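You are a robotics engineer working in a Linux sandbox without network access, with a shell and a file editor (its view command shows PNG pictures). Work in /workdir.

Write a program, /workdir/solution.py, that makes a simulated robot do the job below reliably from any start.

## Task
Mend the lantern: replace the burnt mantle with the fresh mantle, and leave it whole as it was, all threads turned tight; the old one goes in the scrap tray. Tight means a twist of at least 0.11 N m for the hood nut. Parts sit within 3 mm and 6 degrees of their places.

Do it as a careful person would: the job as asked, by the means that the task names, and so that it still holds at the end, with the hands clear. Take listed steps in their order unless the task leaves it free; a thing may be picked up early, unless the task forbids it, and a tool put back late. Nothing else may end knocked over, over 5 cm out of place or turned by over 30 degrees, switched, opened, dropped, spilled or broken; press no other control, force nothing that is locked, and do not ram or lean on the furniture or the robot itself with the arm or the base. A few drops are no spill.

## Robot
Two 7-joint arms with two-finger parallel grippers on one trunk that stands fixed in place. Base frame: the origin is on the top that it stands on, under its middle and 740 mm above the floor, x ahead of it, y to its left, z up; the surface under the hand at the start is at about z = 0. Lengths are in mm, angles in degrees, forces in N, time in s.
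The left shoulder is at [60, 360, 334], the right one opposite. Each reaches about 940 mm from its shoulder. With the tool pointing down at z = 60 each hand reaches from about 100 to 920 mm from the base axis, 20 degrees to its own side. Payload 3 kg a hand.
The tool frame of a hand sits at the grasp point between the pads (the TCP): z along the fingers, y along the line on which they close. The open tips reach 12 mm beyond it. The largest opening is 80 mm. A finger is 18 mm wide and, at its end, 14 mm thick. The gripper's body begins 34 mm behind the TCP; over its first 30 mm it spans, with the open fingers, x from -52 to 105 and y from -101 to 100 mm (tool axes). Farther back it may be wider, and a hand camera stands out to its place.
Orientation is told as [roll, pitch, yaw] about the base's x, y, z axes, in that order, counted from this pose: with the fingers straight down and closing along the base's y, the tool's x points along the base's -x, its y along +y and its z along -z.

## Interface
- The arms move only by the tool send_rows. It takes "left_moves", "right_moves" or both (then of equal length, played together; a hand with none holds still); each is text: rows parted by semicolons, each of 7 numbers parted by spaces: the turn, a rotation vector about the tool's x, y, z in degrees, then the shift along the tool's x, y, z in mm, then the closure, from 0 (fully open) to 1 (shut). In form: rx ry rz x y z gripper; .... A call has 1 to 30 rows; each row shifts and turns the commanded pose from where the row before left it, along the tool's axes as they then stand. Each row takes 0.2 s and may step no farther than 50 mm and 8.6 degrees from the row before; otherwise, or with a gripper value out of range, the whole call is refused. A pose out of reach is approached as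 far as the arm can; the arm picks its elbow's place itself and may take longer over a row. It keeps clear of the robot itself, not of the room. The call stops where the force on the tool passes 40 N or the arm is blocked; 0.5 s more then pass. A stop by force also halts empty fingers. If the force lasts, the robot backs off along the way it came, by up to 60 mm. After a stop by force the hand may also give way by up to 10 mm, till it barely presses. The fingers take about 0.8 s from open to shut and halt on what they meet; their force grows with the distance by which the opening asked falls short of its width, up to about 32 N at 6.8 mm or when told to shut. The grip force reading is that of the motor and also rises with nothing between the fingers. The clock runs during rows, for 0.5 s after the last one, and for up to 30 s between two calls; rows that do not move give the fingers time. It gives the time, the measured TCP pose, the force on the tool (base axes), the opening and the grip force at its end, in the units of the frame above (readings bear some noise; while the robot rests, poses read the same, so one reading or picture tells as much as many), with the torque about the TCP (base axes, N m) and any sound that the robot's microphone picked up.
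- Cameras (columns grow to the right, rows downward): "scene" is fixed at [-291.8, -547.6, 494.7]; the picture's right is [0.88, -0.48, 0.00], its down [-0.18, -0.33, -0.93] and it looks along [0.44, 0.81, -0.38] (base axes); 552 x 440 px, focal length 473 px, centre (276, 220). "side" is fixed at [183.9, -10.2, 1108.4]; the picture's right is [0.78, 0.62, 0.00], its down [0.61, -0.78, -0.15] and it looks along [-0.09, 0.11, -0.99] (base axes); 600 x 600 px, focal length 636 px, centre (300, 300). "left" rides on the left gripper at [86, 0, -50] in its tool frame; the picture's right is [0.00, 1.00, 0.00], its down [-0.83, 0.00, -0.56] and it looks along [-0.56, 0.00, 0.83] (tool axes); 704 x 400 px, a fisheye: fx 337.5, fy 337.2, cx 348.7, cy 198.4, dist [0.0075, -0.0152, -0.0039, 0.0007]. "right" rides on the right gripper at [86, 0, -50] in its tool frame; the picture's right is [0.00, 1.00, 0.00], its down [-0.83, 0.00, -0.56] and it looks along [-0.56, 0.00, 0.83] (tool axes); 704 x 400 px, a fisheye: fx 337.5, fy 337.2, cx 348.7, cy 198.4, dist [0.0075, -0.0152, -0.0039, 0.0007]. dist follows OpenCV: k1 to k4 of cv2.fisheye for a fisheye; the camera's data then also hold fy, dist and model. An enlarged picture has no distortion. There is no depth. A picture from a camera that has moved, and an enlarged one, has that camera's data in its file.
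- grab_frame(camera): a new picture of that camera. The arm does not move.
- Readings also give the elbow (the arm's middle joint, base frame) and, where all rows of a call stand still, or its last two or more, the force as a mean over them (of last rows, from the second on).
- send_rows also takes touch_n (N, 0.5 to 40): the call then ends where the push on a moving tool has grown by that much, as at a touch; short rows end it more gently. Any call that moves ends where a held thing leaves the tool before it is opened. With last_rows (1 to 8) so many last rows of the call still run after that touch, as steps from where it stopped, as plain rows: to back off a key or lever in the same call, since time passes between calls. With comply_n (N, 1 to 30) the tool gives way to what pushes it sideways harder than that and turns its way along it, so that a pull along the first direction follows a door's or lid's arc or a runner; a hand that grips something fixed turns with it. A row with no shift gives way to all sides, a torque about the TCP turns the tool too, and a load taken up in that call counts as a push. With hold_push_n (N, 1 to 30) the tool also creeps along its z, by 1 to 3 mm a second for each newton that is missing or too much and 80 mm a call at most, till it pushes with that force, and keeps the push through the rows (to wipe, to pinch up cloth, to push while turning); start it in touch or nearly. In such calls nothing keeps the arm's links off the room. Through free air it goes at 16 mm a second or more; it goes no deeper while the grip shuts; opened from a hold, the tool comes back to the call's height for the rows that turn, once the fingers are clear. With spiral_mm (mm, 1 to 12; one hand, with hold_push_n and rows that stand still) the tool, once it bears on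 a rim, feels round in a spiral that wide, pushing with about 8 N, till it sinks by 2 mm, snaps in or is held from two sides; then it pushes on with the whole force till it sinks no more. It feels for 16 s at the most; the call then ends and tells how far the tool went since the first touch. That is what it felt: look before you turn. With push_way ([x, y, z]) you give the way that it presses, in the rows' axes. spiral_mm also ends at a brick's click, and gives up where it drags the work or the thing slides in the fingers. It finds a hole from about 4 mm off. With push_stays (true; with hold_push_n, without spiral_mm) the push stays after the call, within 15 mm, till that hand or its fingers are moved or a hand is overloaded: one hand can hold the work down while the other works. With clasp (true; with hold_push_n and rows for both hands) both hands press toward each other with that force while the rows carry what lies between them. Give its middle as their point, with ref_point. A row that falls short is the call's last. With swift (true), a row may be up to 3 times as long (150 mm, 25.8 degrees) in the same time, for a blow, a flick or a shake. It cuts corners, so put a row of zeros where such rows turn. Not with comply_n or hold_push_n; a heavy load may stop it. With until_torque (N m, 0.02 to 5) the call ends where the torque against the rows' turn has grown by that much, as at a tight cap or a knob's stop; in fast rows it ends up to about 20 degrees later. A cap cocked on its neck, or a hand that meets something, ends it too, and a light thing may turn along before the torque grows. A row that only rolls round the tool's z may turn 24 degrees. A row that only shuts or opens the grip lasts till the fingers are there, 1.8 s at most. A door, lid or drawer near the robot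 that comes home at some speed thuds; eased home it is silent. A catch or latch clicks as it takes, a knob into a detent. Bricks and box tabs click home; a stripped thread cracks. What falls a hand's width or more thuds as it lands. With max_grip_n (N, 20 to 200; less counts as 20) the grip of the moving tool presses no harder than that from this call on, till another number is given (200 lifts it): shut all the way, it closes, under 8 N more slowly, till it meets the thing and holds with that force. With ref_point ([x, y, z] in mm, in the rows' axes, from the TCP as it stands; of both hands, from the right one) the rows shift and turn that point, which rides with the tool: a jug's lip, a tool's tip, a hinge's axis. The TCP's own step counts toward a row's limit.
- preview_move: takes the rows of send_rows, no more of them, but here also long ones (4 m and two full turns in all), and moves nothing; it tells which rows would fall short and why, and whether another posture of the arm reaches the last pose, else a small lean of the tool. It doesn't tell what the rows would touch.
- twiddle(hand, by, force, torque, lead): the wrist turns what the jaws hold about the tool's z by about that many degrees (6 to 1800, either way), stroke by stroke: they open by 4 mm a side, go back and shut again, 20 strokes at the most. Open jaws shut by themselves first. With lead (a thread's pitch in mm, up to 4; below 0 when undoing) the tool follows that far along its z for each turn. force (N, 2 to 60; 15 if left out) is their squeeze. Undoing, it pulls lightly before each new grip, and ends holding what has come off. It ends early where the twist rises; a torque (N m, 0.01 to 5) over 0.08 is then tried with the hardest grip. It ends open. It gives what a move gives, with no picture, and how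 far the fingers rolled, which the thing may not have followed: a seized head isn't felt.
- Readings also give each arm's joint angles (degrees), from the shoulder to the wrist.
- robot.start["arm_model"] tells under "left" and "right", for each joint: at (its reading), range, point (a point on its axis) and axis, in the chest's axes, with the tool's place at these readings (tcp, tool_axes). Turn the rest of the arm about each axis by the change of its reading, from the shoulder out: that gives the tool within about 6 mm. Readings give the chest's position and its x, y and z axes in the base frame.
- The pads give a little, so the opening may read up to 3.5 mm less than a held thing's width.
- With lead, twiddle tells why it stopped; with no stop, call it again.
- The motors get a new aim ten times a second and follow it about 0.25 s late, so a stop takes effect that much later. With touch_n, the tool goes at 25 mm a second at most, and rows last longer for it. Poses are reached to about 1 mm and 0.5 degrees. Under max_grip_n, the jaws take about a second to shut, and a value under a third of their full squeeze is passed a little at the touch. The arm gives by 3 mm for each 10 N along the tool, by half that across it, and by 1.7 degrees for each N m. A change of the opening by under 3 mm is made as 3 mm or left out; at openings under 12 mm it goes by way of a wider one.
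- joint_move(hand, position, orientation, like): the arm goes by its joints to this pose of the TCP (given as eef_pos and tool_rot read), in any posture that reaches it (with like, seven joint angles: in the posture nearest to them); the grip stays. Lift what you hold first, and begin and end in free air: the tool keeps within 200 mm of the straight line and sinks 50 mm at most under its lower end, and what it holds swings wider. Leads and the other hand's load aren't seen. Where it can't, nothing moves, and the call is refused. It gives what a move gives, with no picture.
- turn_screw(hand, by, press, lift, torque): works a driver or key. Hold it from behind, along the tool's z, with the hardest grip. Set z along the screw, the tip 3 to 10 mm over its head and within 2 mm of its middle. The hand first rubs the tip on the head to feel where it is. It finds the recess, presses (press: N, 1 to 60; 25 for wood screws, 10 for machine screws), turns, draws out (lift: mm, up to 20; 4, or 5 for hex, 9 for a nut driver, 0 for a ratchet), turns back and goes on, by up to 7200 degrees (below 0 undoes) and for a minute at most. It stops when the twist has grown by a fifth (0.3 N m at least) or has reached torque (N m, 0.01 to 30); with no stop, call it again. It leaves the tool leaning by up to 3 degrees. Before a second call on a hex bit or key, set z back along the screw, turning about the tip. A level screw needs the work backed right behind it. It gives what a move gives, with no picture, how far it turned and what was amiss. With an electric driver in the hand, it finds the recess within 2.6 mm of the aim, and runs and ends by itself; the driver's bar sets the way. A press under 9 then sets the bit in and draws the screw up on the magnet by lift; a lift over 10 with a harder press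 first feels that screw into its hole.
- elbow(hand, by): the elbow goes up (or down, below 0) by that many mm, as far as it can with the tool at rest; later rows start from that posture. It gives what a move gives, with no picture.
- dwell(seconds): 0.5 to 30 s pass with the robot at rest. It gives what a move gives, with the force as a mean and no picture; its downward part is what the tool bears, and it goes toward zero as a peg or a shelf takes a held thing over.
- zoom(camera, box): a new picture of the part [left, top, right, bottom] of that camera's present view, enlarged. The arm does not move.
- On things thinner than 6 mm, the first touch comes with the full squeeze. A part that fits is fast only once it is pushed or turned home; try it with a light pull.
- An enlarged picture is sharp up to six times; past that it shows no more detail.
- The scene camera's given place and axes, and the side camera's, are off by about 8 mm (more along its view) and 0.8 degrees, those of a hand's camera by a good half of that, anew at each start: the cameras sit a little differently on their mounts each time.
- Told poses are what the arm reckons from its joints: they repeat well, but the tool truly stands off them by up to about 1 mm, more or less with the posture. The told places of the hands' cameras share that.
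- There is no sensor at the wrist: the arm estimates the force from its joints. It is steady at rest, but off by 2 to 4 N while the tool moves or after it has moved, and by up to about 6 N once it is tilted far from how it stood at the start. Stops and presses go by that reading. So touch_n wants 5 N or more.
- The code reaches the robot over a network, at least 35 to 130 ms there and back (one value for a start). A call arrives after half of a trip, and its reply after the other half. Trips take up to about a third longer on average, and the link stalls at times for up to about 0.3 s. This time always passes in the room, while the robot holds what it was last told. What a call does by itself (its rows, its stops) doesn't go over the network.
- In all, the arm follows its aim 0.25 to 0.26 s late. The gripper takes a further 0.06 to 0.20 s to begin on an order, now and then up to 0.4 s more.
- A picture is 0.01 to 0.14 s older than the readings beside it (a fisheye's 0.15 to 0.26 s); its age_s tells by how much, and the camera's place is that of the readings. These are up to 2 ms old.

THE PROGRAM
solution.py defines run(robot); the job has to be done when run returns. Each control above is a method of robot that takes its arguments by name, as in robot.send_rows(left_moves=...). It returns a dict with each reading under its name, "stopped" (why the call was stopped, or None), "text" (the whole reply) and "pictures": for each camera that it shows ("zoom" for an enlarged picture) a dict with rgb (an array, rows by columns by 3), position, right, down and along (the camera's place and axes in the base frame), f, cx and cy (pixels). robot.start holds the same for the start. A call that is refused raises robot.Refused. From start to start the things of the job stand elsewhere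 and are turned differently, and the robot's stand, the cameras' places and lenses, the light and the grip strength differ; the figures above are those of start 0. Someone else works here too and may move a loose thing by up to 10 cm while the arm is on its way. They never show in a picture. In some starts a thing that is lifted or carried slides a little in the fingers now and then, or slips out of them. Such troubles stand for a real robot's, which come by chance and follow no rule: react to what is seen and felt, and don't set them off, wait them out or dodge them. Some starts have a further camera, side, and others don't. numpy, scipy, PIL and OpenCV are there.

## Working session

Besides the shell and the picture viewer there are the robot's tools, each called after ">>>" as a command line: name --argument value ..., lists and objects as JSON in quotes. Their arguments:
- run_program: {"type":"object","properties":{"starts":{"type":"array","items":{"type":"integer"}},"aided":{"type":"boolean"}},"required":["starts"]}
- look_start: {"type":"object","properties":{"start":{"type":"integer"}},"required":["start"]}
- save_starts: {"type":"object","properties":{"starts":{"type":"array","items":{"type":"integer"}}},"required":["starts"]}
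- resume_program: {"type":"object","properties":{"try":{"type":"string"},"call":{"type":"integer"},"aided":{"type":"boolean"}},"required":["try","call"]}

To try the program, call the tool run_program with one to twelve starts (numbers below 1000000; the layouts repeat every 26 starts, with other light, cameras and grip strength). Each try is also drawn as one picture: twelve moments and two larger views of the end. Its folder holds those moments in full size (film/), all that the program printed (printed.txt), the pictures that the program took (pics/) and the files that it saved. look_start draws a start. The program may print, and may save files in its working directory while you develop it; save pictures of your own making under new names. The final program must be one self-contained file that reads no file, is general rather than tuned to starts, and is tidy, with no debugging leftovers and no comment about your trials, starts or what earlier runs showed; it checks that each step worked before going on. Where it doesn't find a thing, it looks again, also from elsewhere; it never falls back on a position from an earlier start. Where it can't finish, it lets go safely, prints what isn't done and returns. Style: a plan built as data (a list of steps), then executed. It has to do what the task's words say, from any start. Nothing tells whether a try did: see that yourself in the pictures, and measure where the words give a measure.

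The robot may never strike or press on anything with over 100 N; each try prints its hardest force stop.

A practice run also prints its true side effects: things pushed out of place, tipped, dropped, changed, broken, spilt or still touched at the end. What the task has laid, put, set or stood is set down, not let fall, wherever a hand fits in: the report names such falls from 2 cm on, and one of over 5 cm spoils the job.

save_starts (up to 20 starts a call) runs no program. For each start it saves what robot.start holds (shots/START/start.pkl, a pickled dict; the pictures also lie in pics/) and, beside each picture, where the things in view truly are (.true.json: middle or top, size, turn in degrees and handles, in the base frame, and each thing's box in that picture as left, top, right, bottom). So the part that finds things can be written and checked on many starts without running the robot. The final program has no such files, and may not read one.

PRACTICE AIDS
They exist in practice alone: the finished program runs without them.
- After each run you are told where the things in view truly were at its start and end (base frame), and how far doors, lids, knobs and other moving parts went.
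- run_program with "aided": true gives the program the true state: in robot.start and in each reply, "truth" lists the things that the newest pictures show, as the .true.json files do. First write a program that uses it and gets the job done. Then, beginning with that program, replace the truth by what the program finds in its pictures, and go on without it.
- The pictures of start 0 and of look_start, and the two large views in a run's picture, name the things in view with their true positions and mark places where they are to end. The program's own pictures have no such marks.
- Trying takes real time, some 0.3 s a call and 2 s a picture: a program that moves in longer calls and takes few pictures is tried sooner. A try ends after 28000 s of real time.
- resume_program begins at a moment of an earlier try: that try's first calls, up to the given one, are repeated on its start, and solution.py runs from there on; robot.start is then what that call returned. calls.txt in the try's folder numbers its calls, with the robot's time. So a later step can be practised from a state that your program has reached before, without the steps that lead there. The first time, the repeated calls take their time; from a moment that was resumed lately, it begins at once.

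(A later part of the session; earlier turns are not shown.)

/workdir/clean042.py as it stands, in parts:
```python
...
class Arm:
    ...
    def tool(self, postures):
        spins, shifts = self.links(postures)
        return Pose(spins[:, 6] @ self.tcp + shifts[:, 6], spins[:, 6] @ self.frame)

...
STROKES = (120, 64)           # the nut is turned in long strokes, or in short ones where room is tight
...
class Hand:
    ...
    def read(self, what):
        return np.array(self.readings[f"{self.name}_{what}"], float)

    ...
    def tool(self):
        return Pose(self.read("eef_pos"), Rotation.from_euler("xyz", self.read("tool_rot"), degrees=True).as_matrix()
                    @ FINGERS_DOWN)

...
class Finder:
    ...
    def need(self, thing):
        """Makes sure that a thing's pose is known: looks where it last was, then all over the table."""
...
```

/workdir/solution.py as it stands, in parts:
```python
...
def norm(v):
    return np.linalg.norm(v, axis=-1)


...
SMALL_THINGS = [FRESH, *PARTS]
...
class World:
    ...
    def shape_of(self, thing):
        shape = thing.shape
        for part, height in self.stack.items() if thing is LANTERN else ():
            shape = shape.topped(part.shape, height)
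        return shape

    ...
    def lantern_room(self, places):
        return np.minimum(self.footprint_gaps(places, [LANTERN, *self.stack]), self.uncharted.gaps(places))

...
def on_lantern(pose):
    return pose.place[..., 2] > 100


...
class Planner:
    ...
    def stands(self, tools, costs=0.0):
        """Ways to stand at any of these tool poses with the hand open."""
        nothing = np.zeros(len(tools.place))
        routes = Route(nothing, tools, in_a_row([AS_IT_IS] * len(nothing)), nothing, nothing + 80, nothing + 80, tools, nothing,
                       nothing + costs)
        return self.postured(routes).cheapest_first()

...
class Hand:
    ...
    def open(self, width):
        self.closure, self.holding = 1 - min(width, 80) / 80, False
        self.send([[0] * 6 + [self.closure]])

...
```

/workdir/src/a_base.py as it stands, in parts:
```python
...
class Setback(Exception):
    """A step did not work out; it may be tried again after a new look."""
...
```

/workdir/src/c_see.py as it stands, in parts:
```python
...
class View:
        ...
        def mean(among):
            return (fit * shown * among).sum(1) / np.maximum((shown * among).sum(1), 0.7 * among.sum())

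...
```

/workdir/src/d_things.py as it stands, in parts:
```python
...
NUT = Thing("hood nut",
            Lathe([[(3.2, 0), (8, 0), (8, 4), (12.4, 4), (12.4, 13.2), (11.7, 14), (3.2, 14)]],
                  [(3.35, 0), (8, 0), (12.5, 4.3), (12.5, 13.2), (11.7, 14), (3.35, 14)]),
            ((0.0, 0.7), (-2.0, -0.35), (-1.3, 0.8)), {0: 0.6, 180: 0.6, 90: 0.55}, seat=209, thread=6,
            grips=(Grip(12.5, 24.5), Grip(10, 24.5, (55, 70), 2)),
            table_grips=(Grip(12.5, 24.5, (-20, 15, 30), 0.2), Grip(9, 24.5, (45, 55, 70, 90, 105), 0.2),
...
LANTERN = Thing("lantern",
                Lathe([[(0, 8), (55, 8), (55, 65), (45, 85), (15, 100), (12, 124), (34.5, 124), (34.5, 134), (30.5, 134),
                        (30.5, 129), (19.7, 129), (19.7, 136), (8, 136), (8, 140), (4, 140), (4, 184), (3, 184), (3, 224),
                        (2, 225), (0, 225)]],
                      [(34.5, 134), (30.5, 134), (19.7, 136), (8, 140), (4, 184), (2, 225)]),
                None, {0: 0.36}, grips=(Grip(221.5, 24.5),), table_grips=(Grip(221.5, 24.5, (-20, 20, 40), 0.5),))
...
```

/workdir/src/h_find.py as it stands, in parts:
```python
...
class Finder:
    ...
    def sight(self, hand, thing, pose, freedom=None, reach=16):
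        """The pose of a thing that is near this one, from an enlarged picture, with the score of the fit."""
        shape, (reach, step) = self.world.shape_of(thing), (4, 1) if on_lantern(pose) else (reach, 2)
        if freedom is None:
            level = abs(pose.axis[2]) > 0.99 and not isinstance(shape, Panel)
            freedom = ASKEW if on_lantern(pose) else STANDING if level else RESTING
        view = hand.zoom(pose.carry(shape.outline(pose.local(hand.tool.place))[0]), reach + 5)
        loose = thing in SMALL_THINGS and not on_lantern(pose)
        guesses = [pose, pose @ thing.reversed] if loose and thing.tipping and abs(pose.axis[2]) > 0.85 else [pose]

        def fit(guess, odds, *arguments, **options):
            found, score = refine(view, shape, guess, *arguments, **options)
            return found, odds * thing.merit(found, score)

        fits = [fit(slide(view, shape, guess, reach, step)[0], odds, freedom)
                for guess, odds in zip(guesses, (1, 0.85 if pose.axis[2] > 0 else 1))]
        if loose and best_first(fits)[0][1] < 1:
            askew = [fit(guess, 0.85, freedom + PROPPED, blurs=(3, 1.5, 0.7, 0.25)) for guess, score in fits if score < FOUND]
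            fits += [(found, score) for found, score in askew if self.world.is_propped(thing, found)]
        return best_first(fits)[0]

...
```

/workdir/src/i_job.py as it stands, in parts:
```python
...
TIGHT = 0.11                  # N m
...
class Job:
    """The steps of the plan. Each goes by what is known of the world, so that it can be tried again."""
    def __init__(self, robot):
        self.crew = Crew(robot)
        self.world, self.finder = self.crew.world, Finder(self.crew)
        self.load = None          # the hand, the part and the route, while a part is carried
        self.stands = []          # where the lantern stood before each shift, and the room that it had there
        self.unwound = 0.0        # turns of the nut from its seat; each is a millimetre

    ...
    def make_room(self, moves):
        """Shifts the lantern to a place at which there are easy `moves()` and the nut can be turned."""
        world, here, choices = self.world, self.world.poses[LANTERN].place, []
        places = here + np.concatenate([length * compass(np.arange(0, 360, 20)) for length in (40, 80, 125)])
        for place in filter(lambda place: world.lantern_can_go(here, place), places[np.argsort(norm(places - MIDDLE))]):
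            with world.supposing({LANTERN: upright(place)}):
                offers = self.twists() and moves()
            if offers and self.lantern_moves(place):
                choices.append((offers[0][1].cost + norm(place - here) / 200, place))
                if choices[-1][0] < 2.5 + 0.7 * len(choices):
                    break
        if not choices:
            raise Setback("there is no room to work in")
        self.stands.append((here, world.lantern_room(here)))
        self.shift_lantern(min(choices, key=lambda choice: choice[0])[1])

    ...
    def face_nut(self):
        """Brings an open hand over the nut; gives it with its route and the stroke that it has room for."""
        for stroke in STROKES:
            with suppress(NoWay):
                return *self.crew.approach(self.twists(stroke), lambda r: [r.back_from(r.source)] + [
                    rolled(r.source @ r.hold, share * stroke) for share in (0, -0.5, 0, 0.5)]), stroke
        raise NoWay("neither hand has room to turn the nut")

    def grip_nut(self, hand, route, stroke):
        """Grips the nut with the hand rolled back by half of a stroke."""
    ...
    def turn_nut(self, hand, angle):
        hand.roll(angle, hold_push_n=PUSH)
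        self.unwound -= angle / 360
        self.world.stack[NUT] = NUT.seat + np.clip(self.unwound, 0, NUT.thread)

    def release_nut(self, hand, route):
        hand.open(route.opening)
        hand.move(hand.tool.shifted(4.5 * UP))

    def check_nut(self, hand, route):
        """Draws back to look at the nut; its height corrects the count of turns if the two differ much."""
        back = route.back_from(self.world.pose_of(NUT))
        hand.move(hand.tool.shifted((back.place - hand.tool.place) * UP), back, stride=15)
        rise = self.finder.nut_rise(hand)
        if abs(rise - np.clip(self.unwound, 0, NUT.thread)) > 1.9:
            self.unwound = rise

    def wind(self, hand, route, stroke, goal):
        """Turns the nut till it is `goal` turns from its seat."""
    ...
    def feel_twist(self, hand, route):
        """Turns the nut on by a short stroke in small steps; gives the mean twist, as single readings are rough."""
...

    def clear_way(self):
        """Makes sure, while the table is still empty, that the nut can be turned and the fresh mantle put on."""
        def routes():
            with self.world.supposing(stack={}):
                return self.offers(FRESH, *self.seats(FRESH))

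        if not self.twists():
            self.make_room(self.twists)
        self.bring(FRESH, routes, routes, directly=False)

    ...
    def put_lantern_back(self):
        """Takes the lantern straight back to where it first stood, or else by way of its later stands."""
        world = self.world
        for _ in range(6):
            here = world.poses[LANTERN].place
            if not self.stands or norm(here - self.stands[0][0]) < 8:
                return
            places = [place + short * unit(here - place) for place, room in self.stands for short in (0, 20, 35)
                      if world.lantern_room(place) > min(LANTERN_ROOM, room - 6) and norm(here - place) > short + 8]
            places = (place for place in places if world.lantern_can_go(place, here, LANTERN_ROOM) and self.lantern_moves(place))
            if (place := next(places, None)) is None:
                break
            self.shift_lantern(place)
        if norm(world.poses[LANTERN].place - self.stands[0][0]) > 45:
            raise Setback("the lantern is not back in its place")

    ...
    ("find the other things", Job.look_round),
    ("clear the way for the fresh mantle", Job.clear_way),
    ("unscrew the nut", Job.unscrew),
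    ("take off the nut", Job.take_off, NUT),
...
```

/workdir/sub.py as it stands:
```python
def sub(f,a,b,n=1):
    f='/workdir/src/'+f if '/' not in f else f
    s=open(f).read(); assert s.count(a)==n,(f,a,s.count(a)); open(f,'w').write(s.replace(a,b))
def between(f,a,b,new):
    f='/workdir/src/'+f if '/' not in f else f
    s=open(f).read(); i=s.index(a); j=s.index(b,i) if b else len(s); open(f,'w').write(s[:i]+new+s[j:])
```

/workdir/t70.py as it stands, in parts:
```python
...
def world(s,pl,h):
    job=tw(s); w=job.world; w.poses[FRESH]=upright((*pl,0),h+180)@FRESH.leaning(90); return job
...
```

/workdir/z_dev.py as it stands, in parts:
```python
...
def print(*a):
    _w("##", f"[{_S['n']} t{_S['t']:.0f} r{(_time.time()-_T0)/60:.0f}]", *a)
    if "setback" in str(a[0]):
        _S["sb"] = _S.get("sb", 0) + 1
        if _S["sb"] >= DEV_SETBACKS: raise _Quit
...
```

```bash
cd /workdir && cat > e.py <<'EOF'
from sub import *
between('i_job.py','    def feel_twist(self, hand, route):','    # ------------------------------------------------------------------------ the steps','''    def twist_met(self, twists):
        """By how much the twist has risen, if that is enough. Readings are rough, so more is asked the earlier they come."""
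        needed = TIGHT * np.interp(self.unwound, (-0.3, -0.15, 0.2), (1, 1.5, 2.5))
        rise = np.mean(twists[-14:]) - np.median(twists[:-16]) if len(twists) > 25 else 0
        return rise if rise > needed else None

''')
between('i_job.py','        """Winds the nut down to a turn from its seat, and then on till','    def put_lantern_back','''        """Winds the nut down to a turn from its seat, and then feels the twist in small steps."""
        self.finder.need(LANTERN)
        hand, route, stroke = self.face_nut()
        self.unwound = min(self.unwound, NUT.thread)
        self.wind(hand, route, stroke, 1)
        twists, met = [], None
        while not met and self.unwound > -1.3:
            self.grip_nut(hand, route, STROKES[-1])
            for _ in range(8):
                self.turn_nut(hand, STROKES[-1] / 8)
                twists.append(-hand.read("moment") @ hand.tool.axis)
                if met := self.twist_met(twists):
                    break
            self.release_nut(hand, route)
        self.unwound = 0.0
        self.check_nut(hand, route)
        if self.unwound or not met:
            raise Setback("the nut is not tight")
        print(f"  its twist rose by {met:.2f} N m")

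''')
EOF
python3 e.py && cat src/a_base.py | head -60 && cat src/d_things.py && sed -n 1,200p src/c_see.py
```

```text
"""Mend the lantern: swap the burnt mantle for the fresh one and rebuild the lantern.

PLAN, at the end of the file, lists the steps. Everything is found with the hand cameras, by
matching the outlines of the known shapes. Arm and grasp are chosen by simulating the moves
against what was seen. Lengths are in mm and angles in degrees, in the base frame.
"""
from contextlib import contextmanager, suppress
from dataclasses import dataclass, replace
from functools import cached_property
from itertools import cycle, product

import cv2
import numpy as np
from scipy import ndimage, optimize
from scipy.sparse.csgraph import dijkstra
from scipy.spatial.transform import Rotation


class Setback(Exception):
    """A step did not work out; it may be tried again after a new look."""


class NoWay(Setback):
    """No safe move was found."""


# ---------------------------------------------------------------------------- geometry

UP = np.array([0.0, 0.0, 1.0])
FINGERS_DOWN = np.diag([-1.0, 1.0, -1.0])


def norm(v):
    return np.linalg.norm(v, axis=-1)


def unit(v):
    return v / np.maximum(norm(v), 1e-9)[..., None]


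def turn(vector):
    """Rotation matrices of rotation vectors."""
    return Rotation.from_rotvec(vector, degrees=True).as_matrix()


def turn_vector(matrix):
    return Rotation.from_matrix(matrix).as_rotvec(degrees=True)


def apply(matrix, vector):
    return np.einsum("...ij,...j->...i", matrix, vector)


def inverse(matrix):
    return np.swapaxes(matrix, -1, -2)


def compass(heading):
    """Level unit vectors that point along these headings."""
    angle = np.radians(heading)


# ---------------------------------------------------------------------------- the things

@dataclass(frozen=True)
class Grip:
    """A way to hold a part: how far above its foot, its width there, and the hand's leans against its axis."""
    height: float
    width: float
    tilts: tuple = (0,)
    cost: float = 0.0
    headings: tuple = tuple(range(0, 360, 10))
    roll: float = 0.0
    at: tuple = (0, 4)        # the tool's x and z at which the part is held


@dataclass(eq=False)
class Thing:
    name: str
    shape: object
    colour: tuple             # spans of its redness, blueness and brightness against the table
    leans: dict               # the leans of its axis at which it can rest, with the score that its outline then usually gets
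    seat: float = 0.0         # height of a part's foot on the lantern
    thread: float = 0.0       # how far above its seat a part begins to screw on
    grips: tuple = ()         # those that keep the hand clear of the lantern's rod
    table_grips: tuple = ()   # further ones, for moving it about on the table
    tipping: tuple = ()       # to turn it over in stages: the lean it rests at, the lean and height to let go at, and grips

    @property
    def two_ended(self):
        return max(self.leans) == 90

    @property
    def rims(self):
        """Points round its foot and round its top."""
        rim = self.shape.radius * compass(np.arange(0, 360, 30))
        return np.r_[rim, rim + self.shape.height * UP]

    @property
    def reversed(self):
        return Pose(self.shape.height * UP, turn([180, 0, 0]))

    def middle(self, pose):
        return pose.place + pose.axis * self.shape.height / 2

    def leaning(self, lean):
        """Its pose when it touches the table at the origin with its axis leaning by so much."""
        sine, cosine = np.sin(np.radians(lean)), np.cos(np.radians(lean))
        lowest = (np.concatenate(self.shape.sections) @ [-sine, cosine]).min()
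        return Pose(np.array([sine * self.shape.height / 2, 0, -lowest]), turn([0, -lean, 0]))

    def rest_like(self, pose):
        """The lean at which it can rest that is nearest to that of the pose."""
        lean = min(lean_of(pose), 180 - lean_of(pose)) if self.two_ended else lean_of(pose)
        return min(self.leans, key=lambda rest: abs(rest - lean))

    def merit(self, pose, score):
        """A score as a share of the usual one."""
        return score / self.leans[self.rest_like(pose)]

    @property
    def attitudes(self):
        """The ways it may rest on a level surface."""
        if self is LEAFLET:
            return turned_round(AS_IT_IS, 5)
        if self in (TRAY, BLOCK):
            return turned_round(AS_IT_IS, 6, 180)
        return in_a_row([AS_IT_IS] + [attitude for lean in self.leans if lean for attitude in turned_round(
            self.leaning(lean), 15 if lean < 180 else 360, 180 if self.two_ended else 360)])


def lean_of(pose):
    return np.degrees(np.arccos(np.clip(pose.axis[..., 2], -1, 1)))


ANY_TILT = (*range(-35, 64, 7), 75, 90, 105, 120)
BELLY = [(11.4, 8), (12.5, 13), (12.9, 19), (12.5, 25), (11.4, 30)]
MANTLE_SHAPE = Lathe([[(4.75, 0), (8.4, 0), (8.4, 5.5), *BELLY, (8.4, 32.5), (8.4, 38), (4.75, 38)]],
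                     [(4.75, 0), (7.95, 0), (7.95, 38), (4.75, 38)], BELLY)
MANTLE_GRIPS = (Grip(21, 24, ANY_TILT), Grip(27, 24, ANY_TILT, 0.4), Grip(33, 24, ANY_TILT, 0.9, tuple(range(0, 360, 5))),
                Grip(33, 24, (-35, -31, -28), 1.1, tuple(range(0, 360, 5)), at=(-5, 4)),
                Grip(33, 24, (52, 56, 60), 1.1, tuple(range(0, 360, 5)), at=(5, 4)),
                Grip(19, 38, (90,), 0.6, roll=90), *(Grip(19, 38, (90,), 1.2, roll=90, at=(x, 14)) for x in (-9, 9)))
NUT = Thing("hood nut",
            Lathe([[(3.2, 0), (8, 0), (8, 4), (12.4, 4), (12.4, 13.2), (11.7, 14), (3.2, 14)]],
                  [(3.35, 0), (8, 0), (12.5, 4.3), (12.5, 13.2), (11.7, 14), (3.35, 14)]),
            ((0.0, 0.7), (-2.0, -0.35), (-1.3, 0.8)), {0: 0.6, 180: 0.6, 90: 0.55}, seat=209, thread=6,
            grips=(Grip(12.5, 24.5), Grip(10, 24.5, (55, 70), 2)),
            table_grips=(Grip(12.5, 24.5, (-20, 15, 30), 0.2), Grip(9, 24.5, (45, 55, 70, 90, 105), 0.2),
                         Grip(2.5, 24.5, (165, 180, 195), 0.2)),
            tipping=((180, 107, 8, Grip(5, 24.5, (-138, -135), 0, (0,), at=(-5, 7)), Grip(5, 24.5, (156,), 0, (180,), at=(5, 7))),
                     (90, 20, 6, Grip(10, 24.5, (-48, -44), 0, (0,), at=(-3, 7)), Grip(10, 24.5, (64,), 0, (180,), at=(-4, 7)))))
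HOOD = Thing("hood",
             Lathe([[(3.5, 0), (32, 0), (32, 2.5), (17, 10), (17, 21.3), (16.3, 22), (3.5, 22)]],
                   [(3.5, 0), (32, 0), (32, 2.5), (17, 10), (16.3, 22), (3.5, 22)]),
             ((-1.0, -0.1), (-0.5, 0.1), (-1.6, 0.2)), {0: 0.48, 180: 0.6, 129: 0.55}, seat=187,
             grips=(Grip(18.5, 33.5),),
             table_grips=(Grip(19.5, 33.5, (-20, 15, 30), 0.2), Grip(1, 63.5, (150, 165, 180, 200), 0.2)),
             tipping=((180, 68, 19, Grip(1.2, 63.5, (148, 150), 0, (180,), at=(-5, 7))),
                      (129, 50, 0, Grip(1.2, 63.5, (100, 106), 0, (180,), at=(-5, 7)))))
GUARD = Thing("guard",
              Lathe([[(26.5, foot), (30, foot), (30, foot + 8.3), (29.3, foot + 9), (26.5, foot + 9)] for foot in (0, 49)],
                    [(26.5, 0), (30, 0), (29.3, 9), (26.5, 9), (30, 49), (30, 57), (29.3, 58), (26.5, 58)]),
              ((-0.15, 0.3), (-0.4, 0.2), (-1.6, 1.0)), {0: 0.55, 90: 0.34}, seat=129,
              grips=(Grip(51, 59.5, (40,)),), table_grips=(Grip(51, 59.5, ANY_TILT, 0.2),))
GLOBE = Thing("globe",
              Lathe([[(20.5, 0), (24, 0), (24, 55), (20.5, 55)]],
                    [(20.5, 0), (24, 0), (20.5, 55), (23.3, 55), (24, 54.3)], clear=True),
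              ((-0.07, 0.07), (-0.08, 0.1), (-0.35, 0.35)), {0: 0.42, 90: 0.27}, seat=129,
              grips=(Grip(46, 47.5, (42,)),), table_grips=(Grip(46, 47.5, ANY_TILT, 0.2),))
BURNT = Thing("burnt mantle", MANTLE_SHAPE, ((-0.4, 0.5), (-0.6, 0.3), (-3, -0.45)), {0: 0.45, 90: 0.42}, seat=140,
              grips=(Grip(22, 24, (40,)),), table_grips=MANTLE_GRIPS)
FRESH = Thing("fresh mantle", MANTLE_SHAPE, ((0.0, 0.25), (-0.4, -0.04), (-0.35, 1.2)), {0: 0.54, 90: 0.46}, seat=140,
              grips=(Grip(21, 24, (40, 48, 66)),), table_grips=MANTLE_GRIPS)
LANTERN = Thing("lantern",
                Lathe([[(0, 8), (55, 8), (55, 65), (45, 85), (15, 100), (12, 124), (34.5, 124), (34.5, 134), (30.5, 134),
                        (30.5, 129), (19.7, 129), (19.7, 136), (8, 136), (8, 140), (4, 140), (4, 184), (3, 184), (3, 224),
                        (2, 225), (0, 225)]],
                      [(34.5, 134), (30.5, 134), (19.7, 136), (8, 140), (4, 184), (2, 225)]),
                None, {0: 0.36}, grips=(Grip(221.5, 24.5),), table_grips=(Grip(221.5, 24.5, (-20, 20, 40), 0.5),))
TRAY = Thing("scrap tray", Panel((-55, -45, 30), (55, 45, 30)), ((0.4, 1.6), (-0.5, 0.3), (-1.6, 0.3)), {0: 0.53})
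BLOCK = Thing("mantle block", Panel((-30, -30, 12), (30, 30, 12)), ((0.1, 0.45), (-0.7, -0.15), (-0.7, 0.7)), {0: 0.5})
LEAFLET = Thing("leaflet", Panel((0, -210, 0), (150, 210, 265)), ((-0.06, 0.12), (-0.25, 0.03), (0.15, 1.0)), {0: 0.7})
PARTS = [BURNT, GLOBE, GUARD, HOOD, NUT]
SMALL_THINGS = [FRESH, *PARTS]
TRAY_FLOOR = 4.0
ABOVE_ROD = 240.0             # a part's foot passes over the lantern at this height


# ---------------------------------------------------------------------------- shapes and pictures

class Lathe:
    """A solid of revolution about z, given by closed (radius, height) sections.

    `circles` are its sharp edges; `bulges` are circles that only show where the sight grazes them."""

    def __init__(self, sections, circles, bulges=(), clear=False):
        self.sections = [np.array(section, float) for section in sections]
        self.circles, self.bulges = np.array(circles, float), np.reshape(bulges, (-1, 2))
        self.radius, self.height = np.concatenate(self.sections + [self.circles]).max(0)
        self.solid = np.zeros((int(self.height * 4) + 3, int(self.radius * 4) + 3), np.uint8)
        for section in () if clear else self.sections:
            cv2.fillPoly(self.solid, [np.round(section * 4 + [0, 1]).astype(np.int32)], 1)
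        self.solid = cv2.erode(self.solid, np.ones((3, 3)))

    def topped(self, other, height):
        lift = [0, height]
        return Lathe(self.sections + [section + lift for section in other.sections if other.solid.any()],
                     np.r_[self.circles, other.circles + lift], np.r_[self.bulges, other.bulges + lift])

    def hides(self, points, ways):
        """Which rays from these points run into the solid."""
        rays = points[:, None] + unit(ways)[:, None] * np.arange(1, 1.2 * self.height + self.radius, 1.5)[:, None]
        return ndimage.map_coordinates(self.solid, [rays[..., 2] * 4 + 1, norm(rays[..., :2]) * 4], order=0).any(1)

    def outline(self, eye):
        """Points and directions of the edges that are seen from `eye`."""
        points, directions = [], []
        for index, (radius, height) in enumerate(np.r_[self.circles, self.bulges]):
            angles = np.linspace(0, 360, int(16 + 1.5 * radius), endpoint=False)
            ring = radius * compass(angles) + height * UP
            shown = slice(None) if index < len(self.circles) else ~self.hides(ring, ring - eye)
            points.append(ring[shown])
            directions.append(compass(angles + 90)[shown])
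        for section in self.sections:
            for a, b in zip(section, np.roll(section, -1, 0)):
                (outward, upward), count = unit(b - a), int(norm(b - a) / 3)
                across = upward * np.hypot(*eye[:2])
                grazing = upward * a[0] + outward * (eye[2] - a[1])
                if count and min(a[0], b[0]) > 0 and abs(grazing) < abs(across):
                    for side in (-1, 1):
                        radial = compass(heading_of(eye) + side * np.degrees(np.arccos(grazing / across)))
                        along = a + np.outer((np.arange(count) + 0.5) / count, b - a)
                        points.append(along @ [radial, UP])
                        directions.append(np.tile(outward * radial + upward * UP, (count, 1)))
        points, directions = np.concatenate(points), np.concatenate(directions)
        seen = ~self.hides(points, eye - points)
        return points[seen], directions[seen]


class Panel:
    """A thing that is known by one rectangle on it, given by two opposite corners."""

    def __init__(self, first, last):
        self.corners = np.array([first, (first[0], last[1], first[2]), last, (last[0], first[1], last[2])], float)
        self.radius, self.height = norm(self.corners[:, :2]).max(), last[2]

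    def outline(self, eye):
        sides = np.roll(self.corners, -1, 0) - self.corners
        points = self.corners[:, None] + np.linspace(0.05, 0.95, 20)[:, None] * sides[:, None]
        return points.reshape(-1, 3), np.repeat(unit(sides), 20, 0)


def told_pose(picture):
    axes = np.array([picture["right"], picture["down"], picture["along"]], float).T
    return Pose(np.array(picture["position"], float), Rotation.from_matrix(axes).as_matrix())


class View:
    """A picture, with the pose of its camera."""

    def __init__(self, picture, camera):
        self.picture, self.camera = picture, camera
        self.rgb = np.asarray(picture["rgb"], np.float32)
        self.size = np.array(self.rgb.shape[1::-1])
        self.edge_maps = {}

    def project(self, points):
        picture, local = self.picture, self.camera.local(points)
        off_axis = np.maximum(norm(local[..., :2]), 1e-9)
        if picture.get("model") == "fisheye":
            angle = np.arctan2(off_axis, local[..., 2])
            reach = angle * np.polyval([*picture["dist"][::-1], 1], np.minimum(angle, 1.4) ** 2)
        else:
            reach = off_axis / np.maximum(local[..., 2], 1)
        focal = np.array([picture["f"], picture.get("fy", picture["f"])])
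        return local[..., :2] * (reach / off_axis)[..., None] * focal + [picture["cx"], picture["cy"]]

    def pixels_per_mm(self, point):
        return norm(np.diff(self.project(point + np.outer([0, 1], self.camera.frame[:, 0])), axis=0))[0]

    def shows(self, pixels):
        return ((pixels > 1) & (pixels < self.size - 2)).all(-1)

    def edges(self, blur):
        """Edge strength, evened out for contrast, along twice the gradient's angle."""
        blur = round(max(blur, 1.0), 1)
        if blur not in self.edge_maps:
            smooth = cv2.GaussianBlur(self.rgb, (0, 0), blur)
            dx, dy = (cv2.Sobel(smooth, cv2.CV_32F, *order) * (blur / 8) for order in ((1, 0), (0, 1)))
            xx, yy, xy = (dx * dx).sum(2), (dy * dy).sum(2), (dx * dy).sum(2)
            energy = xx + yy
            level = 0.5 * energy + 1.5 * cv2.GaussianBlur(energy, (0, 0), 2 * blur) + 2 * np.median(energy) + 0.5
            self.edge_maps[blur] = np.dstack([(xx - yy) / level, 2 * xy / level])
        return self.edge_maps[blur]

    def agreement(self, outline, poses, blur):
        """How well the picture's edges bear out an outline at each pose, from about 0 to 1.

        A lying thing has to show at both ends, since a rim that is seen edge on fits any straight edge."""
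        points, directions = outline
        pixels = self.project(poses.carry(points))
        along = unit(self.project(poses.carry(points + 0.1 * directions)) - pixels)
        edges = sample(self.edges(blur * self.pixels_per_mm(poses.place.mean(0))), pixels)
        fit = edges[..., 0] * (along[..., 1] ** 2 - along[..., 0] ** 2) - edges[..., 1] * 2 * along.prod(-1)
        shown = self.shows(pixels)

        def mean(among):
            return (fit * shown * among).sum(1) / np.maximum((shown * among).sum(1), 0.7 * among.sum())

        upper = points[:, 2] > (points[:, 2].min() + points[:, 2].max()) / 2
        if abs(poses.axis[..., 2].mean()) < 0.55:
            return 2 / sum(1 / np.maximum(mean(end), 0.005) for end in (upper, ~upper))
        return mean(np.full(len(points), True))

    @cached_property
    def table(self):
        """Which pixels show the bare table: big smooth regions above the fingers, as grey as the one at its middle."""
        light = np.log(cv2.GaussianBlur(self.rgb, (0, 0), 1.5) + 8)
        tint = light - light.mean(2, keepdims=True)
        slope = np.hypot(*(cv2.Sobel(light, cv2.CV_32F, *order) / 8 for order in ((1, 0), (0, 1)))).max(2)
        plain = (slope < 0.016) & (norm(tint) < 0.2)
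        plain[int(0.68 * len(plain)):] = False
        labels, count = ndimage.label(ndimage.binary_opening(plain, np.ones((5, 5))))
        shades, areas = np.array(ndimage.median(light.mean(2), labels, range(count + 1))), np.bincount(labels.ravel())
        middle = self.project(MIDDLE + grid(range(-200, 101, 10), range(-200, 201, 10), [0]))
        columns, rows = middle[self.shows(middle)].astype(int).T
        main = 1 + np.argmax((areas + 1000 * np.bincount(labels[rows, columns], minlength=count + 1))[1:])
        alike = (np.abs(shades - shades[main] + 0.28) < 0.4) & (areas > 500)
        return ndimage.binary_dilation(alike[labels] & (labels > 0), iterations=3)

    def shows_bare(self, points):
        pixels = self.project(points)
        return self.shows(pixels) & (sample(self.table.astype(np.float32), pixels) > 0.5)

    @cached_property
    def colours(self):
        """Redness, blueness and brightness of each pixel against the table's grey, as logarithms."""
        light = np.log(cv2.GaussianBlur(self.rgb, (0, 0), 1.0) + 8)
        red, green, blue = np.moveaxis(light - np.median(light[self.table], 0), 2, 0)
        return np.dstack([red - green, blue - green, (red + green + blue) / 3])

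    def coloured(self, spans):
        """Which pixels have a colour within these spans."""
        low, high = np.array(spans).T
        return ((self.colours > low) & (self.colours < high)).all(2).astype(np.float32)


def sample(image, pixels):
    """The image's values at an array of pixels of any shape."""
    flat = pixels.reshape(-1, 2).astype(np.float32)
    rows = np.resize(flat, (len(flat) // 1000 + 1, 1000, 2))
    values = cv2.remap(image, rows, None, cv2.INTER_LINEAR).reshape(-1, *image.shape[2:])
    return values[:len(flat)].reshape(pixels.shape[:-1] + image.shape[2:])


def slide(view, shape, pose, reach, step):
    """The best of the level shifts of a pose, with its score."""
    span = np.arange(-(reach // step), reach // step + 1) * step
    shifts = grid(span, span, [0])
    scores = view.agreement(shape.outline(pose.local(view.camera.place)), pose.shifted(shifts), 0.6 * step)
    return pose.shifted(shifts[np.argmax(scores)]), scores.max()


def refine(view, shape, pose, freedom, axes=np.eye(3), blurs=(1.0, 0.5, 0.25)):
    """The pose nearby that fits best, with its score.

    `freedom` tells how far it may well be off: along the three `axes`, then about them."""
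    random, start = np.random.default_rng(0), pose
    middle = Pose(start.place + start.axis * shape.height / 2, axes)

    def nudged(steps):
        return middle @ Pose(steps[..., :3], turn(steps[..., 3:])) @ middle.undone() @ start

    mean, spread = np.zeros(6), 0.5 * np.eye(6)
    for blur in blurs:
        outline = shape.outline(pose.local(view.camera.place))
        for _ in range(7):
            trials = random.multivariate_normal(mean, spread, 100)
            scores = view.agreement(outline, nudged(trials * freedom), blur) - 0.003 * (trials ** 2).sum(1)
            best = trials[np.argsort(-scores)[:14]]
            spread = 0.35 * spread + 0.65 * (best - mean).T @ (best - mean) / len(best)
            mean = best.mean(0)
        pose, spread = nudged(mean * freedom), 2.5 * spread
    return pose, view.agreement(outline, nudged(mean[None] * freedom), blurs[-1])[0]
```

```bash
cd /workdir && cat src/e_world.py
```

```text
# ---------------------------------------------------------------------------- what is where

CELL = 5
MAP_AXES = np.arange(-250, 751, CELL), np.arange(-750, 751, CELL)
MAP_CELLS = np.stack(np.meshgrid(*MAP_AXES, [0.0], indexing="ij"), -1)[:, :, 0]
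TWIGS = 160.0                 # twigs stand out from the hedge by up to this much
ROOMY = 60.0                  # gaps are not measured beyond this
LANTERN_ROOM = 95.0           # its feet need this much room round its middle


def on_map(layer, points):
    cells = np.round((points[..., :2] - MAP_CELLS[0, 0, :2]) / CELL).astype(int)
    return layer[tuple(np.moveaxis(np.clip(cells, 0, np.array(layer.shape) - 1), -1, 0))]


def distances(cells):
    """How far each cell of the map is from the nearest of these."""
    return ndimage.distance_transform_edt(~cells) * CELL


def gap_from(aside, above):
    return np.hypot(np.maximum(aside, 0), np.maximum(above, 0)) + np.minimum(np.maximum(aside, above), 0)


@dataclass
class Solid:
    """A post that stands on `pose`, drawn out by `half` along x and y and grown all round by `skin`."""
    pose: Pose
    radius: float = 0.0
    height: float = 0.0
    half: tuple = (0, 0)
    skin: float = 0.0

    def gaps(self, points):
        local = self.pose.local(points)
        aside = norm(np.maximum(np.abs(local[..., :2]) - self.half, 0)) - self.radius
        return gap_from(aside, np.abs(local[..., 2] - self.height / 2) - self.height / 2) - self.skin


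class Uncharted:
    """Large patches not seen to be bare table; something as tall as the leaflet may stand there."""

    def __init__(self, patches):
        self.aside = distances(patches)

    def gaps(self, points):
        return gap_from(on_map(self.aside, points), points[..., 2] - 275)


def least_gap(solids, points, sizes=0.0):
    """For each set of points, or balls of these sizes, the least room to the table and the solids."""
    middle = points.mean(1)
    extent = (norm(points - middle[:, None]) + sizes).max(1)
    least = np.minimum(ROOMY, (points[..., 2] - sizes).min(1))
    for solid in solids:
        near = solid.gaps(middle) - extent < least
        if near.any():
            least[near] = np.minimum(least[near], (solid.gaps(points[near]) - sizes).min(1))
    return least


def solids_of(thing, pose):
    if thing is LANTERN:
        return [Solid(pose, radius, height) for radius, height in ((99, 10), (56, 75), (50, 124), (35, 134), (4, 225))]
    if thing is TRAY:
        walls = [((x * 52, 0, 0), (0, 42)) for x in (-1, 1)] + [((0, y * 42, 0), (52, 0)) for y in (-1, 1)]
        return [Solid(pose @ upright(place), 3, 30, half) for place, half in walls]
    if thing is BLOCK:
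        return [Solid(pose, 1, 12, (29, 29)), Solid(pose, 5, 27)]
    if thing is LEAFLET:
        return [Solid(pose @ Pose(np.array([74.0, 0, -42]), turn([0, 29.5, 0])), 0, 305, (85, 210), skin=6)]
    if thing is HOOD:
        return [Solid(pose, 32, 6), Solid(pose, 17, 22)]
    return [Solid(pose, thing.shape.radius, thing.shape.height)]


class World:
    """What has been seen: the poses of loose things, the parts on the lantern, and the bare table."""

    def __init__(self, arms):
        self.random = np.random.default_rng(0)
        self.poses = {}
        self.stack = {part: part.seat for part in PARTS}
        self.lost = set()         # things that are not, or may not be, where `poses` has them
        self.refuted = []         # (thing, place) where a close look showed no such thing
        self.bare = np.zeros(MAP_CELLS.shape[:2], bool)
        self.uncharted = Uncharted(~self.bare)
        self.hedge = []
        self.pole = [Solid(AS_IT_IS, 54, 100), Solid(upright((-18, 0, 0)), 5, 128, (90, 27)),
                     Solid(Pose(100 * UP, turn([0, -7.5, 0])), 24, 850)]
        self.bases = [Solid(upright(arm.base + [-67, 0, 0]), 25, 20, (63, 68)) for arm in arms]
        self.bases += [Solid(upright(arm.base + [-back, 0, 0]), radius, height, (back, 0)) for arm in arms
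                       for back, radius, height in ((42, 73, 45), (42, 68, 90), (25, 63, 140), (0, 58, 334))]
        self.columns = [Solid(upright(arm.base + 62 * UP), 0, 272, skin=70) for arm in arms]    # as the robot guards them

    @contextmanager
    def supposing(self, poses=(), stack=None):
        """For a while, some things are taken to be elsewhere, or other parts to be on the lantern."""
        real = self.poses, self.stack
        self.poses = self.poses | dict(poses)
        self.stack = {part: height for part, height in self.stack.items() if part not in poses} if stack is None else stack
        try:
            yield
        finally:
            self.poses, self.stack = real

    def pose_of(self, thing):
        return self.poses[LANTERN].shifted(self.stack[thing] * UP) if thing in self.stack else self.poses[thing]

    def seat(self, part):
        return self.poses[LANTERN].shifted((part.seat + part.thread) * UP)

    def shape_of(self, thing):
        shape = thing.shape
        for part, height in self.stack.items() if thing is LANTERN else ():
            shape = shape.topped(part.shape, height)
        return shape

    def solids(self, without=()):
        known = list(self.poses) + list(self.stack if LANTERN in self.poses else ())
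        return self.pole + self.bases + self.hedge + [solid for thing in known if thing not in without
                                                      for solid in solids_of(thing, self.pose_of(thing))]

    def footprint_gaps(self, points, without=()):
        return np.min([solid.gaps(points + 5 * UP) for solid in self.solids(without)], 0)

    def in_sight(self, places, eye, thing):
        """At which of the places a thing would not be hidden from `eye` by the others."""
        feet = places + 20 * UP
        rays = feet[:, None] + (eye - feet)[:, None] * np.linspace(0, 0.6, 10)[:, None]
        solids = self.solids([thing, BLOCK, *(self.stack if thing is LANTERN else ())])
        return least_gap(solids + [self.uncharted] * (thing in SMALL_THINGS), rays) > 0

    def inside(self, thing, points):
        """Which points lie over the tray or the block."""
        if thing not in self.poses:
            return np.zeros(points.shape[:-1], bool)
        return (np.abs(self.poses[thing].local(points)) < thing.shape.corners[2])[..., :2].all(-1)

    def supported(self, places):
        """These places, at the height of what would carry a part there."""
        heights = TRAY_FLOOR * self.inside(TRAY, places) + BLOCK.shape.height * self.inside(BLOCK, places)
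        return places * [1, 1, 0] + np.multiply.outer(heights, UP)

    def is_propped(self, part, pose):
        """Whether a part's middle is higher than it would be at rest on the level."""
        level = part.leaning(part.rest_like(pose)).shifted(self.supported(pose.place))
        return part.middle(pose)[2] > part.middle(level)[2] + 3.5

    def chart(self, bare):
        self.bare = bare
        unexplained = ~bare & (self.footprint_gaps(MAP_CELLS) > 25)
        cores = distances(~unexplained) > 80
        self.uncharted = Uncharted(unexplained & (distances(cores) < 110))

    def place_hedge(self, views):
        """Finds the table's edge beyond which the pictures show dark foliage rather than lawn."""
        cells = grid(range(-1100, 1101, 10), range(-1100, 1101, 10), [0]).reshape(221, 221, 3)
        bare, foliage = np.zeros((2, 221, 221))
        for view in views:
            pixels = view.project(cells)
            redness, blueness, brightness = np.moveaxis(sample(cv2.blur(view.colours, (5, 5)), pixels), 2, 0)
            green = view.shows(pixels) & (blueness < -0.25) & (redness < 0.05)
            foliage += green * np.clip(-4 * (brightness + 0.65), -1, 1)
            bare += view.shows_bare(cells) - 1.0 * green
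        patches = ndimage.binary_opening(bare > 0, iterations=2)
        groups, _ = ndimage.label(ndimage.binary_dilation(patches, iterations=6))
        table = cells[patches & (groups == np.argmax(np.bincount(groups[patches])))]
        headings = cv2.minAreaRect(table[:, :2].astype(np.float32))[2] + np.arange(0, 360, 90)
        edges = [(heading, (table @ compass(heading)).max()) for heading in headings]
        support, heading, edge = max((foliage[cells @ compass(heading) > edge].sum(), heading, edge) for heading, edge in edges)
        middle = (edge - TWIGS + 1000) * compass(heading)
        self.hedge = [Solid(upright(middle, heading), 0, 3000, (1000, 3000))] if support > 300 else []

    def lantern_room(self, places):
        return np.minimum(self.footprint_gaps(places, [LANTERN, *self.stack]), self.uncharted.gaps(places))

    def lantern_can_go(self, start, end, wanted=LANTERN_ROOM + 8):
        """Whether its feet keep clear of all things on the way, or move straight away from those that are close."""
        track = np.linspace(start, end, 12)
        room = self.lantern_room(track)
        return (room > np.minimum(wanted, room[0] - 1 + 0.85 * norm(track - start))).all()

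    def free_spots(self, part):
        """Places on the table in front of the robot with room for a part, and the room to spare at each."""
        spots = MAP_CELLS[MAP_AXES[0] >= 50][::6, ::6].reshape(-1, 3)
        spare = self.footprint_gaps(spots) - part.shape.radius
        seen = np.minimum(self.uncharted.gaps(spots) - 50, on_map(distances(~self.bare), spots))
        free = (spare > 18) & (seen > part.shape.radius + 20)
        return spots[free], spare[free]
```

```bash
cd /workdir && cat > e.py <<'EOF'
from sub import *
sub('h_find.py','''        shape, (reach, step) = self.world.shape_of(thing), (4, 1) if on_lantern(pose) else (reach, 2)
''','''        shape, (reach, step) = self.world.shape_of(thing), (4, 1) if on_lantern(pose) else (reach, 2)
        if thing not in SMALL_THINGS:
            pose = replace(pose, place=pose.place * [1, 1, 0])
''')
sub('i_job.py','''        self.stands.append((here, world.lantern_room(here)))
''','''        self.note_stand()
''')
sub('i_job.py','''    def clear_way(self):
''','''    def note_stand(self):
        here = self.world.poses[LANTERN].place
        self.stands.append((here, self.world.lantern_room(here)))

    def clear_way(self):
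''')
sub('i_job.py','''            if not self.stands or norm(here - self.stands[0][0]) < 8:
''','''            if norm(here - self.stands[0][0]) < 20:
''')
sub('i_job.py','''    ("clear the way for the fresh mantle", Job.clear_way),
''','''    ("note where the lantern stands", Job.note_stand),
    ("clear the way for the fresh mantle", Job.clear_way),
''')
sub('i_job.py','''# where the lantern stood before each shift, and the room that it had there''','''# where the lantern has stood, and the room that it had there''')
EOF
python3 e.py && cat src/*.py > solution.py && python3 -c "exec(open('solution.py').read())" && awk 'length>130' solution.py | wc -l && grep -n "PLAN\|step" t33.py | head -20; (python3 -m pyflakes solution.py 2>&1 | head)
```

```text
0
17:        for what,step,*a in PLAN[5:-1]:
18:            if step in(Job.unscrew,Job.tighten): log.append('tw'+best(job.twists())); continue
19:            step(job,*a)
20:            if step is Job.clear_way:
python3.13: No module named pyflakes
```

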